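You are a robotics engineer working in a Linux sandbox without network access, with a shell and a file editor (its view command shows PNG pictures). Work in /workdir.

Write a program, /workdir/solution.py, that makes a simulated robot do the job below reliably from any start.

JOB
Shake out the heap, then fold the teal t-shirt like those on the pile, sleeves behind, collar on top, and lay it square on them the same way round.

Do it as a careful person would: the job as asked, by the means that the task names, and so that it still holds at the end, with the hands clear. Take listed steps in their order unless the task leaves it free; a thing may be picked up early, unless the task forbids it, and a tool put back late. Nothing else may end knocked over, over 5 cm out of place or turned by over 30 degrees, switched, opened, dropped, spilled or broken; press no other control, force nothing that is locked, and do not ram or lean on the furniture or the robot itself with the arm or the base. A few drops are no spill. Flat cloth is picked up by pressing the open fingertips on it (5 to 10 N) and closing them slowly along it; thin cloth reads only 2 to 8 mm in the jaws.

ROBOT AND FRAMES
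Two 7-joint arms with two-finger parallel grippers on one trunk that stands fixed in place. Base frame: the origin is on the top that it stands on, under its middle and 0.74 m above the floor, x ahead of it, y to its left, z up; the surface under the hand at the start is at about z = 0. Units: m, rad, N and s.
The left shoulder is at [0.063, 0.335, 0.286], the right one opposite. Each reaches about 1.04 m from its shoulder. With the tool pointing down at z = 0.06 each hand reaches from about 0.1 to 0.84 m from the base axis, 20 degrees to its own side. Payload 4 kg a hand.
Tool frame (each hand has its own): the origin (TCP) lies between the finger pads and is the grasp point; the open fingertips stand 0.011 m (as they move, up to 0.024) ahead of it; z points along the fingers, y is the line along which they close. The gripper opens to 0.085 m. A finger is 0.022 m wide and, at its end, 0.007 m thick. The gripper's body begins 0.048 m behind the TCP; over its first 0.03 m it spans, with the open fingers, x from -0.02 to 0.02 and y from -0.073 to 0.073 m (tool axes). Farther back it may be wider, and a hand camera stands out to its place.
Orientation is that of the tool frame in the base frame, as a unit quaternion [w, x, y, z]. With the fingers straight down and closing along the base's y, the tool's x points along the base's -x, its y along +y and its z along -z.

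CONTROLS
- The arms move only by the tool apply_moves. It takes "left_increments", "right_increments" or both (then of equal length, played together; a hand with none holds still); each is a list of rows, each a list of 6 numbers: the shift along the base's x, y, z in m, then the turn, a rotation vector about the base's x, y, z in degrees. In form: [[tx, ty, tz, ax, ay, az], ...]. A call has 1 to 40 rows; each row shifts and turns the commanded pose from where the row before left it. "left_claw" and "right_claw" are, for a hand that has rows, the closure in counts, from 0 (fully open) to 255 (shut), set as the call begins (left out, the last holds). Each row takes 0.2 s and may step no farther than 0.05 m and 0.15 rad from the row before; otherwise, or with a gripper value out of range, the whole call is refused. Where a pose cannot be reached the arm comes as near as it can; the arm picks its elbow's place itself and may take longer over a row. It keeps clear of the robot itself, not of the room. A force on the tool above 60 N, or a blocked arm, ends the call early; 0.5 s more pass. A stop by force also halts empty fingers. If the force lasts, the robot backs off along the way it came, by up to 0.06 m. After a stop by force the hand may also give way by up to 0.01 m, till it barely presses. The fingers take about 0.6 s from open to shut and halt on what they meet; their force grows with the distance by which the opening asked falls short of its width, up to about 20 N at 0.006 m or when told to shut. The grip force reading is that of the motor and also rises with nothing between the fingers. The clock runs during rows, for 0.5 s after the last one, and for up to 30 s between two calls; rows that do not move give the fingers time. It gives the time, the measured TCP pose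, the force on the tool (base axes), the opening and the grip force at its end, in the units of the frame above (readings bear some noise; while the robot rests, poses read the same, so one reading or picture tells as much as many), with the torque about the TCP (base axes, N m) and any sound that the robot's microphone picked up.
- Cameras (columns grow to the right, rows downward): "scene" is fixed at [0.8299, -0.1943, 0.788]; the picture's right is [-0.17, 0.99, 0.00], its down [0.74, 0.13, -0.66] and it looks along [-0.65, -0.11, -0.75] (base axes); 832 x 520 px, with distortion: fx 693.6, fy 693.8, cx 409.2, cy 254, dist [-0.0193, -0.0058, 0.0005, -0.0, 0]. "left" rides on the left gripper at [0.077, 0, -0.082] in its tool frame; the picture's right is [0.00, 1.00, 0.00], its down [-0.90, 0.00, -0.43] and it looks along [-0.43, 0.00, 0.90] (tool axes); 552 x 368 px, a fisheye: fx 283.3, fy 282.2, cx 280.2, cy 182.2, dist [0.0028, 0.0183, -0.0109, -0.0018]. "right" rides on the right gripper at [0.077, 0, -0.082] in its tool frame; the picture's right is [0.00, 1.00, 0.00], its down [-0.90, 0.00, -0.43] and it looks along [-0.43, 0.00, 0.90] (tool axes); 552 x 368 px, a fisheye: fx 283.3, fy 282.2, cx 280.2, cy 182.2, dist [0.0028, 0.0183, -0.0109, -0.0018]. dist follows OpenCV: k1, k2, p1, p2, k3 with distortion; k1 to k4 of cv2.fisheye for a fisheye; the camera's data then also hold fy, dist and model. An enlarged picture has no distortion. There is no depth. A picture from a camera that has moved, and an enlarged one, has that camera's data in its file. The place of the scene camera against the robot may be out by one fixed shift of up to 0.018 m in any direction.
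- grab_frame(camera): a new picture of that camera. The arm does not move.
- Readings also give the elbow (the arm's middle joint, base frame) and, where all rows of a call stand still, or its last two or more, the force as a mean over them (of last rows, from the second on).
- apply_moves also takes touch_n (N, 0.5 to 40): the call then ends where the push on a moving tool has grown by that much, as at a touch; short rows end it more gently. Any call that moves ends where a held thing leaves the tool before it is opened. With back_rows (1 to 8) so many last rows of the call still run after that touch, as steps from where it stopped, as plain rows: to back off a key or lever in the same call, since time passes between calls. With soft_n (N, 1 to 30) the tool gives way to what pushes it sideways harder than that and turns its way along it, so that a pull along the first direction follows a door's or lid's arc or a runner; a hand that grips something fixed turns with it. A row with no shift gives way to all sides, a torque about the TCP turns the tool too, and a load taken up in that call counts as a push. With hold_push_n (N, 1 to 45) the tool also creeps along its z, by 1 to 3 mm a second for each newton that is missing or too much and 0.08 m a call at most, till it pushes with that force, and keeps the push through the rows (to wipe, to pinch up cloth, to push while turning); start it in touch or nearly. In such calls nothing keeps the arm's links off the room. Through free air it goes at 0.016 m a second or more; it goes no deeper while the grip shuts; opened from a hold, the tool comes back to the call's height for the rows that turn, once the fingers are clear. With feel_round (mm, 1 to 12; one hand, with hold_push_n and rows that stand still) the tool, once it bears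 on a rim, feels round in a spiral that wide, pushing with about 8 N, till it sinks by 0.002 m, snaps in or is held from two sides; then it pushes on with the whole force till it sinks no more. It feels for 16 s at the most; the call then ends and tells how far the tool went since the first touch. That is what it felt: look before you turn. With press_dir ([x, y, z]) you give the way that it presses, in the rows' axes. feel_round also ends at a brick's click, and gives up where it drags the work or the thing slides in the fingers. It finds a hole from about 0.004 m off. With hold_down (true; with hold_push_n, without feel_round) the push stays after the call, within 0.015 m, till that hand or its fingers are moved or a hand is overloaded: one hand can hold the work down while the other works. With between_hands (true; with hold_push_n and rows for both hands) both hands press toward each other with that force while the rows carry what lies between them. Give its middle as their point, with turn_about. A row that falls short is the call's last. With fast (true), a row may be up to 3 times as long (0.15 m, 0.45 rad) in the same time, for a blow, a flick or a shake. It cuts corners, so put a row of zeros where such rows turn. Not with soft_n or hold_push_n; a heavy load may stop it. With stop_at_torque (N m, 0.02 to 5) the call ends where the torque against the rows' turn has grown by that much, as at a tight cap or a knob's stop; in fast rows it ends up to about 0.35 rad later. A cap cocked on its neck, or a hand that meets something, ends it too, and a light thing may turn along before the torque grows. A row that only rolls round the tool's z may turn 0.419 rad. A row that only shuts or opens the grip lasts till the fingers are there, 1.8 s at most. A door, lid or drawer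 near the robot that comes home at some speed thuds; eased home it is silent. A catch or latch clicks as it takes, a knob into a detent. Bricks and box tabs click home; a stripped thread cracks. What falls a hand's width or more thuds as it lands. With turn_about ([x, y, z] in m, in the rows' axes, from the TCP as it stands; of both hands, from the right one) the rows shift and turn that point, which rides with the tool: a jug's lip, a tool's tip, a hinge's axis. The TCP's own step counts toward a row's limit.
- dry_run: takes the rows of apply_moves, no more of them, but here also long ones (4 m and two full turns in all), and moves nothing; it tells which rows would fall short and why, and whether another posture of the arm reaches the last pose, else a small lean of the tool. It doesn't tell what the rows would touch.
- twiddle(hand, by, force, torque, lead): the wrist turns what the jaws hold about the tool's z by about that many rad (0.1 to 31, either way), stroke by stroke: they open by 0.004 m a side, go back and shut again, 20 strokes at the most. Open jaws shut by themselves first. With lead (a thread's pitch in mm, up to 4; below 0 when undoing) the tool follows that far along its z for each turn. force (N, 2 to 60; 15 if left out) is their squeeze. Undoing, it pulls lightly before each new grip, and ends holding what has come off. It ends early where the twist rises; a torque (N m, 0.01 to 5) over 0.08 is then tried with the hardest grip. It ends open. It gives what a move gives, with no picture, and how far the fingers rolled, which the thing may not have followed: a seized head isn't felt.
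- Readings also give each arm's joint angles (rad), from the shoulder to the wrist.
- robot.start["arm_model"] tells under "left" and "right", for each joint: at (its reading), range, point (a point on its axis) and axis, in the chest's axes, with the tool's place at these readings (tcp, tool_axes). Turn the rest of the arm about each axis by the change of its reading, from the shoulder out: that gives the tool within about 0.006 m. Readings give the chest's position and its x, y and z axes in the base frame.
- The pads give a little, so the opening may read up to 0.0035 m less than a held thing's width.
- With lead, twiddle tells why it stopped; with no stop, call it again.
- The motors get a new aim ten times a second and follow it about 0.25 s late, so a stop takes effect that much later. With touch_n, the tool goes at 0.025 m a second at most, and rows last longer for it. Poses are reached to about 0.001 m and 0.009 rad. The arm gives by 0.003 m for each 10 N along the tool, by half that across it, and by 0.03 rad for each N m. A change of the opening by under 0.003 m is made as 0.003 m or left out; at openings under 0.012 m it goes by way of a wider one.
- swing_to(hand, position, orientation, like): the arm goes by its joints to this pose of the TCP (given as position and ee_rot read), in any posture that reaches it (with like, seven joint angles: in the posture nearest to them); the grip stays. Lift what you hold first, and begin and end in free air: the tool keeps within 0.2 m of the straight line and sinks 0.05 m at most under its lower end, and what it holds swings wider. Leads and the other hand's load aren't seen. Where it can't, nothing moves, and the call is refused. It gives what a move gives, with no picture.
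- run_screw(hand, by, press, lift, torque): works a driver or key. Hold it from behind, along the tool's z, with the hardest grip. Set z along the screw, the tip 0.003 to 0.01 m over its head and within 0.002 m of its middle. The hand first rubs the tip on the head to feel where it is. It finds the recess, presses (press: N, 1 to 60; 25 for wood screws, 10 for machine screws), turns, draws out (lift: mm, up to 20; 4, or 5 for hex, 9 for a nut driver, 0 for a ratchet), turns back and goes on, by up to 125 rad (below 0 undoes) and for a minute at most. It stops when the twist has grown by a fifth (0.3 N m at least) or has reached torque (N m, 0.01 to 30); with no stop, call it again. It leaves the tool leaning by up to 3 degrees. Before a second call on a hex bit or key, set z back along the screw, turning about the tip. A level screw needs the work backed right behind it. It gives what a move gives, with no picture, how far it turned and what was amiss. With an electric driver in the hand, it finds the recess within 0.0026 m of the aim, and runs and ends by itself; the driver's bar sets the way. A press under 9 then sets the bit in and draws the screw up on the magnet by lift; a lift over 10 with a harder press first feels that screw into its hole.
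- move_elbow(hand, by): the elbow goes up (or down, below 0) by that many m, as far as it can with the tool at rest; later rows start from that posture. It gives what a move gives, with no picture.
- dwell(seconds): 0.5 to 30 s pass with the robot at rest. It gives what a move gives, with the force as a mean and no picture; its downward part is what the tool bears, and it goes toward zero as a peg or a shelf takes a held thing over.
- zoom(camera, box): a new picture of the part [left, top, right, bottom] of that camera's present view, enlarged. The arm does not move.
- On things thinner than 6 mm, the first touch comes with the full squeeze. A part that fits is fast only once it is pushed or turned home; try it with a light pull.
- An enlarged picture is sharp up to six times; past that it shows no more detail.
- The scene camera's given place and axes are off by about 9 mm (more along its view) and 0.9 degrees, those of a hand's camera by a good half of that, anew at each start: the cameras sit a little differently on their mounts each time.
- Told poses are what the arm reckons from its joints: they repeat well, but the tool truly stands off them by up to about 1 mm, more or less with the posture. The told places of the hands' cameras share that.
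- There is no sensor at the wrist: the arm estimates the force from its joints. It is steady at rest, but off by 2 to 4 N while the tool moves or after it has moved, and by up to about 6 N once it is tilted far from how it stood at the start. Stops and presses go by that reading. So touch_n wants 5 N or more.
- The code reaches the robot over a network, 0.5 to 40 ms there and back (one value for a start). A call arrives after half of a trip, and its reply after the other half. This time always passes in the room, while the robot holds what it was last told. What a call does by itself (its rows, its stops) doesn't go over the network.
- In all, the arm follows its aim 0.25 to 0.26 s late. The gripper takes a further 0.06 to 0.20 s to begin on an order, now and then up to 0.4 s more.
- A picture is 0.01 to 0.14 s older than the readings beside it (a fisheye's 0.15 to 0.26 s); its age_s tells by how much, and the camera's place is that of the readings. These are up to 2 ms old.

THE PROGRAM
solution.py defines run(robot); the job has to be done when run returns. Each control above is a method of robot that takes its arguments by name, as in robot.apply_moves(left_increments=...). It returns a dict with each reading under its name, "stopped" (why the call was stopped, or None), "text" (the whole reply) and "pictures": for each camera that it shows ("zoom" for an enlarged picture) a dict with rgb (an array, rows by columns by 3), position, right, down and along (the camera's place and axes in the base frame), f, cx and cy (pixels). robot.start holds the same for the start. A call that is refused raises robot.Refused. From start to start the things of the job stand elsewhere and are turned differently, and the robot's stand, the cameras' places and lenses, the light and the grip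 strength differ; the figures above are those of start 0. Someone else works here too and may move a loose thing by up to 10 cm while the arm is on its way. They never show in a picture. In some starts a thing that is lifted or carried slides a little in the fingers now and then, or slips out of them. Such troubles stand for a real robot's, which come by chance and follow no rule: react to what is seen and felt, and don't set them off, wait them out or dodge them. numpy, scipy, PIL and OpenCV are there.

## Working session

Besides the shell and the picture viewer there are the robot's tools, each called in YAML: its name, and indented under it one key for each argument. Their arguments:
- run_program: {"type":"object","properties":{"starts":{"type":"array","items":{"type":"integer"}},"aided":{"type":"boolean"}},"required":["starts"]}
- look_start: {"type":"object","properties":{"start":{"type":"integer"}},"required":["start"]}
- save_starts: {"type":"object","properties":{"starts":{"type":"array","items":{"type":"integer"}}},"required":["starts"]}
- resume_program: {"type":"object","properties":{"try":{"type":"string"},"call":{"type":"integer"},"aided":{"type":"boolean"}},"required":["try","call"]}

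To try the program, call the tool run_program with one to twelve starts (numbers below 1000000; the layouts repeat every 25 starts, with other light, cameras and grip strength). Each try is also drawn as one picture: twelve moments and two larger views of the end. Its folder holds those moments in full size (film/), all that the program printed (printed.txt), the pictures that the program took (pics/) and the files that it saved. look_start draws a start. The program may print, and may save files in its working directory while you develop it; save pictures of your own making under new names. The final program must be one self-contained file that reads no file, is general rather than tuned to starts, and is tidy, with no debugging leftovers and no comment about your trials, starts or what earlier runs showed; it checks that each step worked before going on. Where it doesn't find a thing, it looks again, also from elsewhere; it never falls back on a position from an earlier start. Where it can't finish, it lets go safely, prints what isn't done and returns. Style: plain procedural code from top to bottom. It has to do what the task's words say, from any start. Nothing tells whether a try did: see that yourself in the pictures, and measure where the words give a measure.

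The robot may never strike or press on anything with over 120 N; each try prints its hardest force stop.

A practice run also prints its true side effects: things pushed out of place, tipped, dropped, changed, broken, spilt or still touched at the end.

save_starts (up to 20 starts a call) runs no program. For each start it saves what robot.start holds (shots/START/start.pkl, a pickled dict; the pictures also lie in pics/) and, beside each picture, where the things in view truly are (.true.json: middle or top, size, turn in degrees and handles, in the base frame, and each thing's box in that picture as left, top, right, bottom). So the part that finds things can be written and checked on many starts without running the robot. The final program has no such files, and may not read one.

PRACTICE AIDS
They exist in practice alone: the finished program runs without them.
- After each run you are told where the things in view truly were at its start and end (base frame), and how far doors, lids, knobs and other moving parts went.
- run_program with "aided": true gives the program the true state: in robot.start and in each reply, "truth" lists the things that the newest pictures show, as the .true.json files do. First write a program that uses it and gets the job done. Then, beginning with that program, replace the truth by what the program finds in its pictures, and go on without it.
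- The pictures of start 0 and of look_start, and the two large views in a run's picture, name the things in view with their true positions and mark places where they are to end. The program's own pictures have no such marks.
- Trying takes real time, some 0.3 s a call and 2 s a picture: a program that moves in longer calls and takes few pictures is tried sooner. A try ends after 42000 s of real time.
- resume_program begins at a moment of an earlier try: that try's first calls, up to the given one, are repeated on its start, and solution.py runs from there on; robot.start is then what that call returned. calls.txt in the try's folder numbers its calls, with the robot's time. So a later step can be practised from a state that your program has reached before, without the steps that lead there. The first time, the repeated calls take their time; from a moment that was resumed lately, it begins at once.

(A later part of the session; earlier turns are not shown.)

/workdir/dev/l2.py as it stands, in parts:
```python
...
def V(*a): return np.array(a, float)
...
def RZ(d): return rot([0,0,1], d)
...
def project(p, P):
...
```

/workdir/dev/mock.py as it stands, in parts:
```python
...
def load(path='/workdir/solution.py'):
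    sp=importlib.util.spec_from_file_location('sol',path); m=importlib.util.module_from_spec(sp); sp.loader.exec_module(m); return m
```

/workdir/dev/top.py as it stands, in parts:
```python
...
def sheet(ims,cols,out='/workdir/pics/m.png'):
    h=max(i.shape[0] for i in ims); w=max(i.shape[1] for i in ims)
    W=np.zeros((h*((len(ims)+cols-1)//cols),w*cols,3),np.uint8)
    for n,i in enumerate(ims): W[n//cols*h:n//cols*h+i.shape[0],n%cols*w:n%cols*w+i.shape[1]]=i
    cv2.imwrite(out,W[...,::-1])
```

```bash
cd /workdir/dev; python3 - <<'EOF'
from top import *
import json
for s in (0,1,4,5,7,8,9,10,11,12,13,14):
    st=pickle.load(open(f'/workdir/shots/{s}/start.pkl','rb'))
    for cam in ('scene','left'):
        T=json.load(open(f'/workdir/shots/{s}/pics/000_{cam}.true.json'))['things']
        for t in T:
            if 'folded' in t['name']:
                R=RZ(t['yaw']); c=np.array([V(*t['centre'])+R@(V(a,b,d)*t['size']/2) for a in(1,-1) for b in(1,-1) for d in(1,-1)])
                uv,ok=project(st['pictures'][cam],c)
                if s<5 or cam=='scene': print(s,cam,t['centre'],t['size'],t['yaw'],t['tilt'],t['foot_top_z'],t['box'],np.round(np.r_[uv.min(0),uv.max(0)]))
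ims=[]
for f,b in (('004_start0/p006_left_.pkl',None),('009_start5/p015_right_end.pkl',None),('004_start0/p005_right_.pkl',None),('004_start0/p004_left_.pkl',None)):
    d=pickle.load(open('/workdir/runs/'+f,'rb')); p=d[0] if isinstance(d,tuple) else d
    ims.append(cv2.resize((255*(p['rgb']/255.)**0.7).astype(np.uint8),None,fx=1.8,fy=1.8,interpolation=cv2.INTER_CUBIC))
sheet(ims,2)
EOF
```

```text
0 scene [0.367, 0.128, 0.029] [0.286, 0.372, 0.02] 93.0 0 [0.02, 0.039] [608, 308, 839, 523] [605. 284. 915. 598.]
0 scene [0.352, 0.12, 0.009] [0.286, 0.372, 0.02] 90.0 0 [-0.004, 0.022] [604, 320, 628, 523] [603. 281. 886. 593.]
0 left [0.367, 0.128, 0.029] [0.286, 0.372, 0.02] 93.0 0 [0.02, 0.039] [278, -131, 538, 139] [ 277. -139.  485.  134.]
0 left [0.352, 0.12, 0.009] [0.286, 0.372, 0.02] 90.0 0 [-0.004, 0.022] [278, -102, 294, 111] [ 278. -142.  470.  123.]
1 scene [0.361, 0.111, 0.029] [0.286, 0.372, 0.02] 91.0 0 [0.02, 0.039] [444, 206, 732, 391] [426. 196. 755. 415.]
1 scene [0.344, 0.106, 0.009] [0.286, 0.372, 0.02] 88.0 0 [-0.004, 0.022] [439, 257, 724, 402] [418. 202. 739. 420.]
1 left [0.361, 0.111, 0.029] [0.286, 0.372, 0.02] 91.0 0 [0.02, 0.039] [306, -134, 569, 144] [ 310. -143.  500.  136.]
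1 left [0.344, 0.106, 0.009] [0.286, 0.372, 0.02] 88.0 0 [-0.004, 0.022] [301, -117, 348, 110] [ 303. -146.  494.  126.]
4 scene [0.366, 0.117, 0.029] [0.286, 0.372, 0.02] 91.0 0 [0.02, 0.039] [562, 476, 694, 523] [ 396.  445.  922. 1068.]Traceback (most recent call last):
  File "<stdin>", line 11, in <module>
KeyError: 'box'
```

View /workdir/pics/m.png

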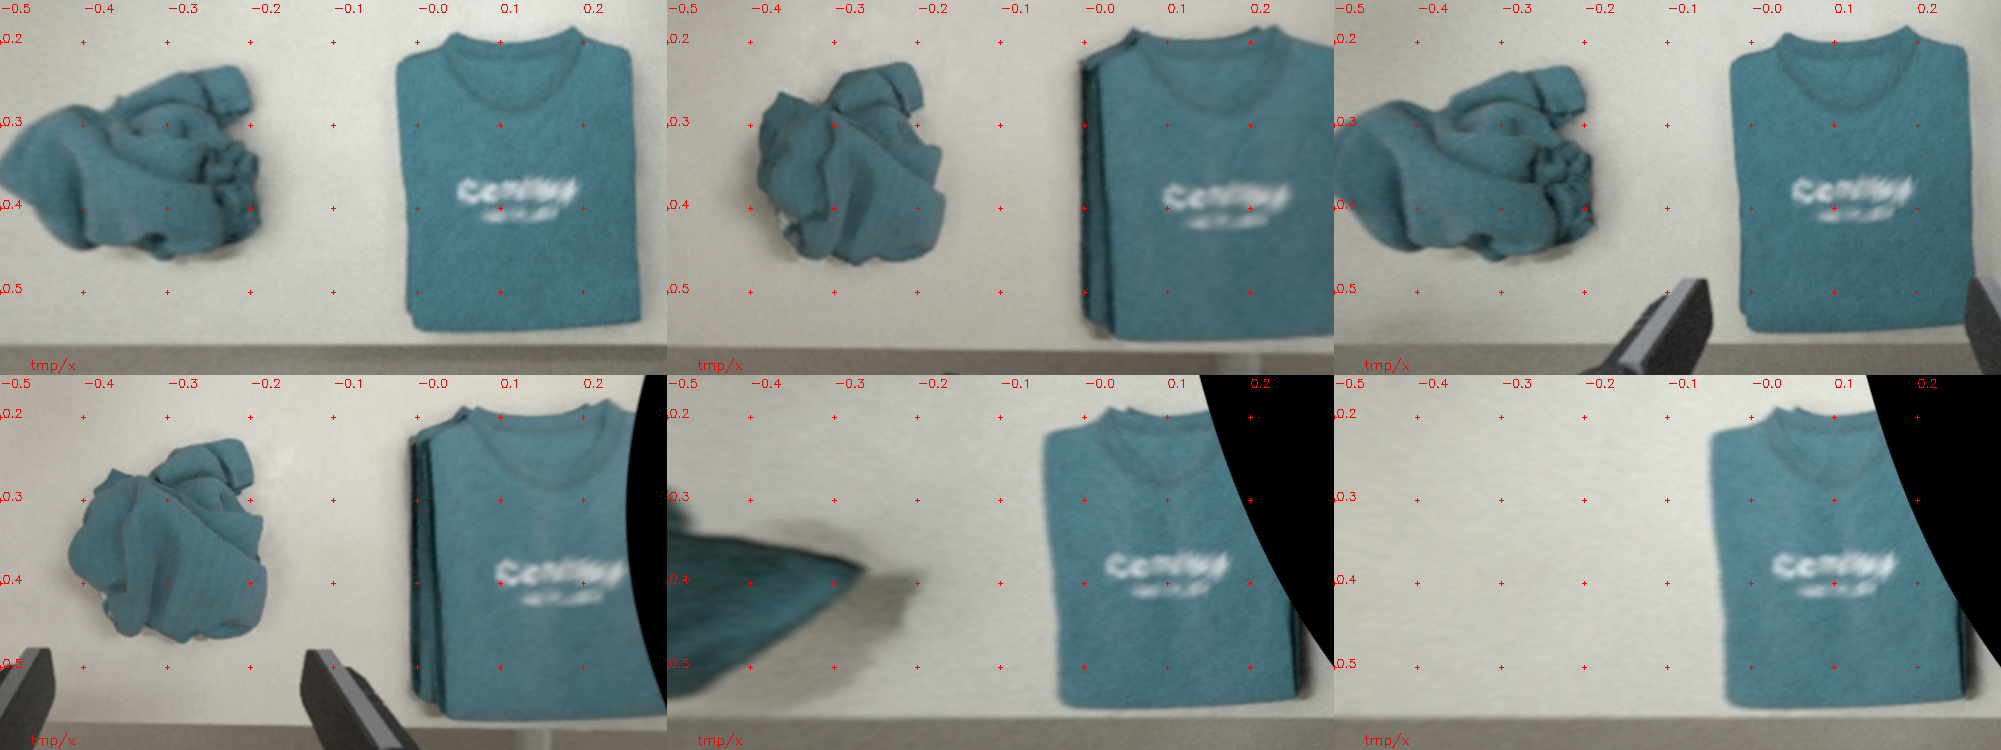

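```bash
cd /workdir/dev; python3 - <<'EOF'
from top import *
import json
for s in (0,1,4,5,7,8,9,10,11,12,13,14,15,16,17,19,20,21,22,23,24):
    T=json.load(open(f'/workdir/shots/{s}/pics/000_left.true.json'))['things']
    print(s,*[(t['centre'],t['size'],t['yaw'],t['foot_top_z']) for t in T if 'folded' in t['name']])
ims=[]
for f,b in (('004_start0/p006_left_.pkl',None),('009_start5/p015_right_end.pkl',None),('004_start0/p005_right_.pkl',None),('004_start0/p004_left_.pkl',None)):
    d=pickle.load(open('/workdir/runs/'+f,'rb')); p=d[0] if isinstance(d,tuple) else d
    ims.append(cv2.resize((255*(p['rgb']/255.)**0.7).astype(np.uint8),None,fx=1.6,fy=1.6,interpolation=cv2.INTER_CUBIC))
sheet(ims,2)
EOF
```

```text
0 ([0.367, 0.128, 0.029], [0.286, 0.372, 0.02], 93.0, [0.02, 0.039]) ([0.352, 0.12, 0.009], [0.286, 0.372, 0.02], 90.0, [-0.004, 0.022])
1 ([0.361, 0.111, 0.029], [0.286, 0.372, 0.02], 91.0, [0.02, 0.039]) ([0.344, 0.106, 0.009], [0.286, 0.372, 0.02], 88.0, [-0.004, 0.022])
4 ([0.366, 0.117, 0.029], [0.286, 0.372, 0.02], 91.0, [0.02, 0.039]) ([0.349, 0.112, 0.009], [0.286, 0.372, 0.02], 89.0, [-0.004, 0.022])
5 ([0.37, 0.116, 0.029], [0.286, 0.372, 0.02], 91.0, [0.02, 0.039]) ([0.353, 0.112, 0.009], [0.286, 0.372, 0.02], 88.0, [-0.004, 0.022])
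7 ([0.364, 0.131, 0.029], [0.286, 0.372, 0.02], 92.0, [0.02, 0.039]) ([0.347, 0.126, 0.009], [0.286, 0.372, 0.02], 89.0, [-0.004, 0.022])
8 ([0.366, 0.119, 0.029], [0.286, 0.372, 0.02], 90.0, [0.02, 0.039]) ([0.349, 0.115, 0.009], [0.286, 0.372, 0.02], 88.0, [-0.004, 0.022])
9 ([0.369, 0.116, 0.029], [0.286, 0.372, 0.02], 91.0, [0.02, 0.039]) ([0.352, 0.111, 0.009], [0.286, 0.372, 0.02], 88.0, [-0.004, 0.022])
10 ([0.37, 0.115, 0.029], [0.286, 0.372, 0.02], 91.0, [0.02, 0.039]) ([0.353, 0.11, 0.009], [0.286, 0.372, 0.02], 89.0, [-0.004, 0.022])
11 ([0.365, 0.14, 0.029], [0.286, 0.372, 0.02], 94.0, [0.02, 0.039]) ([0.35, 0.131, 0.009], [0.286, 0.372, 0.02], 91.0, [-0.004, 0.022])
12 ([0.358, 0.091, 0.029], [0.286, 0.372, 0.02], 96.0, [0.02, 0.039]) ([0.344, 0.08, 0.009], [0.286, 0.372, 0.02], 93.0, [-0.004, 0.022])
13 ([0.362, 0.13, 0.029], [0.286, 0.372, 0.02], 87.0, [0.02, 0.039]) ([0.345, 0.13, 0.009], [0.286, 0.372, 0.02], 85.0, [-0.004, 0.022])
14 ([0.37, 0.128, 0.029], [0.286, 0.372, 0.02], 93.0, [0.02, 0.039]) ([0.354, 0.121, 0.009], [0.286, 0.372, 0.02], 90.0, [-0.004, 0.022])
15 ([0.361, 0.132, 0.029], [0.286, 0.372, 0.02], 90.0, [0.02, 0.039]) ([0.344, 0.129, 0.009], [0.286, 0.372, 0.02], 87.0, [-0.004, 0.022])
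16 ([0.364, 0.066, 0.029], [0.286, 0.372, 0.02], 90.0, [0.02, 0.039]) ([0.347, 0.063, 0.009], [0.286, 0.372, 0.02], 88.0, [-0.004, 0.022])
17 ([0.366, 0.124, 0.029], [0.286, 0.372, 0.02], 89.0, [0.02, 0.039]) ([0.349, 0.122, 0.009], [0.286, 0.372, 0.02], 87.0, [-0.004, 0.022])
19 ([0.363, 0.137, 0.029], [0.286, 0.372, 0.02], 91.0, [0.02, 0.039]) ([0.345, 0.132, 0.009], [0.286, 0.372, 0.02], 89.0, [-0.004, 0.022])
20 ([0.362, 0.11, 0.029], [0.286, 0.372, 0.02], 94.0, [0.02, 0.039]) ([0.346, 0.101, 0.009], [0.286, 0.372, 0.02], 91.0, [-0.004, 0.022])
21 ([0.367, 0.144, 0.029], [0.286, 0.372, 0.02], 93.0, [0.02, 0.039]) ([0.352, 0.137, 0.009], [0.286, 0.372, 0.02], 90.0, [-0.004, 0.022])
22 ([0.361, 0.126, 0.029], [0.286, 0.372, 0.02], 91.0, [0.02, 0.039]) ([0.344, 0.121, 0.009], [0.286, 0.372, 0.02], 89.0, [-0.004, 0.022])
23 ([0.361, 0.126, 0.029], [0.286, 0.372, 0.02], 91.0, [0.02, 0.039]) ([0.344, 0.121, 0.009], [0.286, 0.372, 0.02], 89.0, [-0.004, 0.022])
24 ([0.361, 0.126, 0.029], [0.286, 0.372, 0.02], 91.0, [0.02, 0.039]) ([0.344, 0.121, 0.009], [0.286, 0.372, 0.02], 89.0, [-0.004, 0.022])
```

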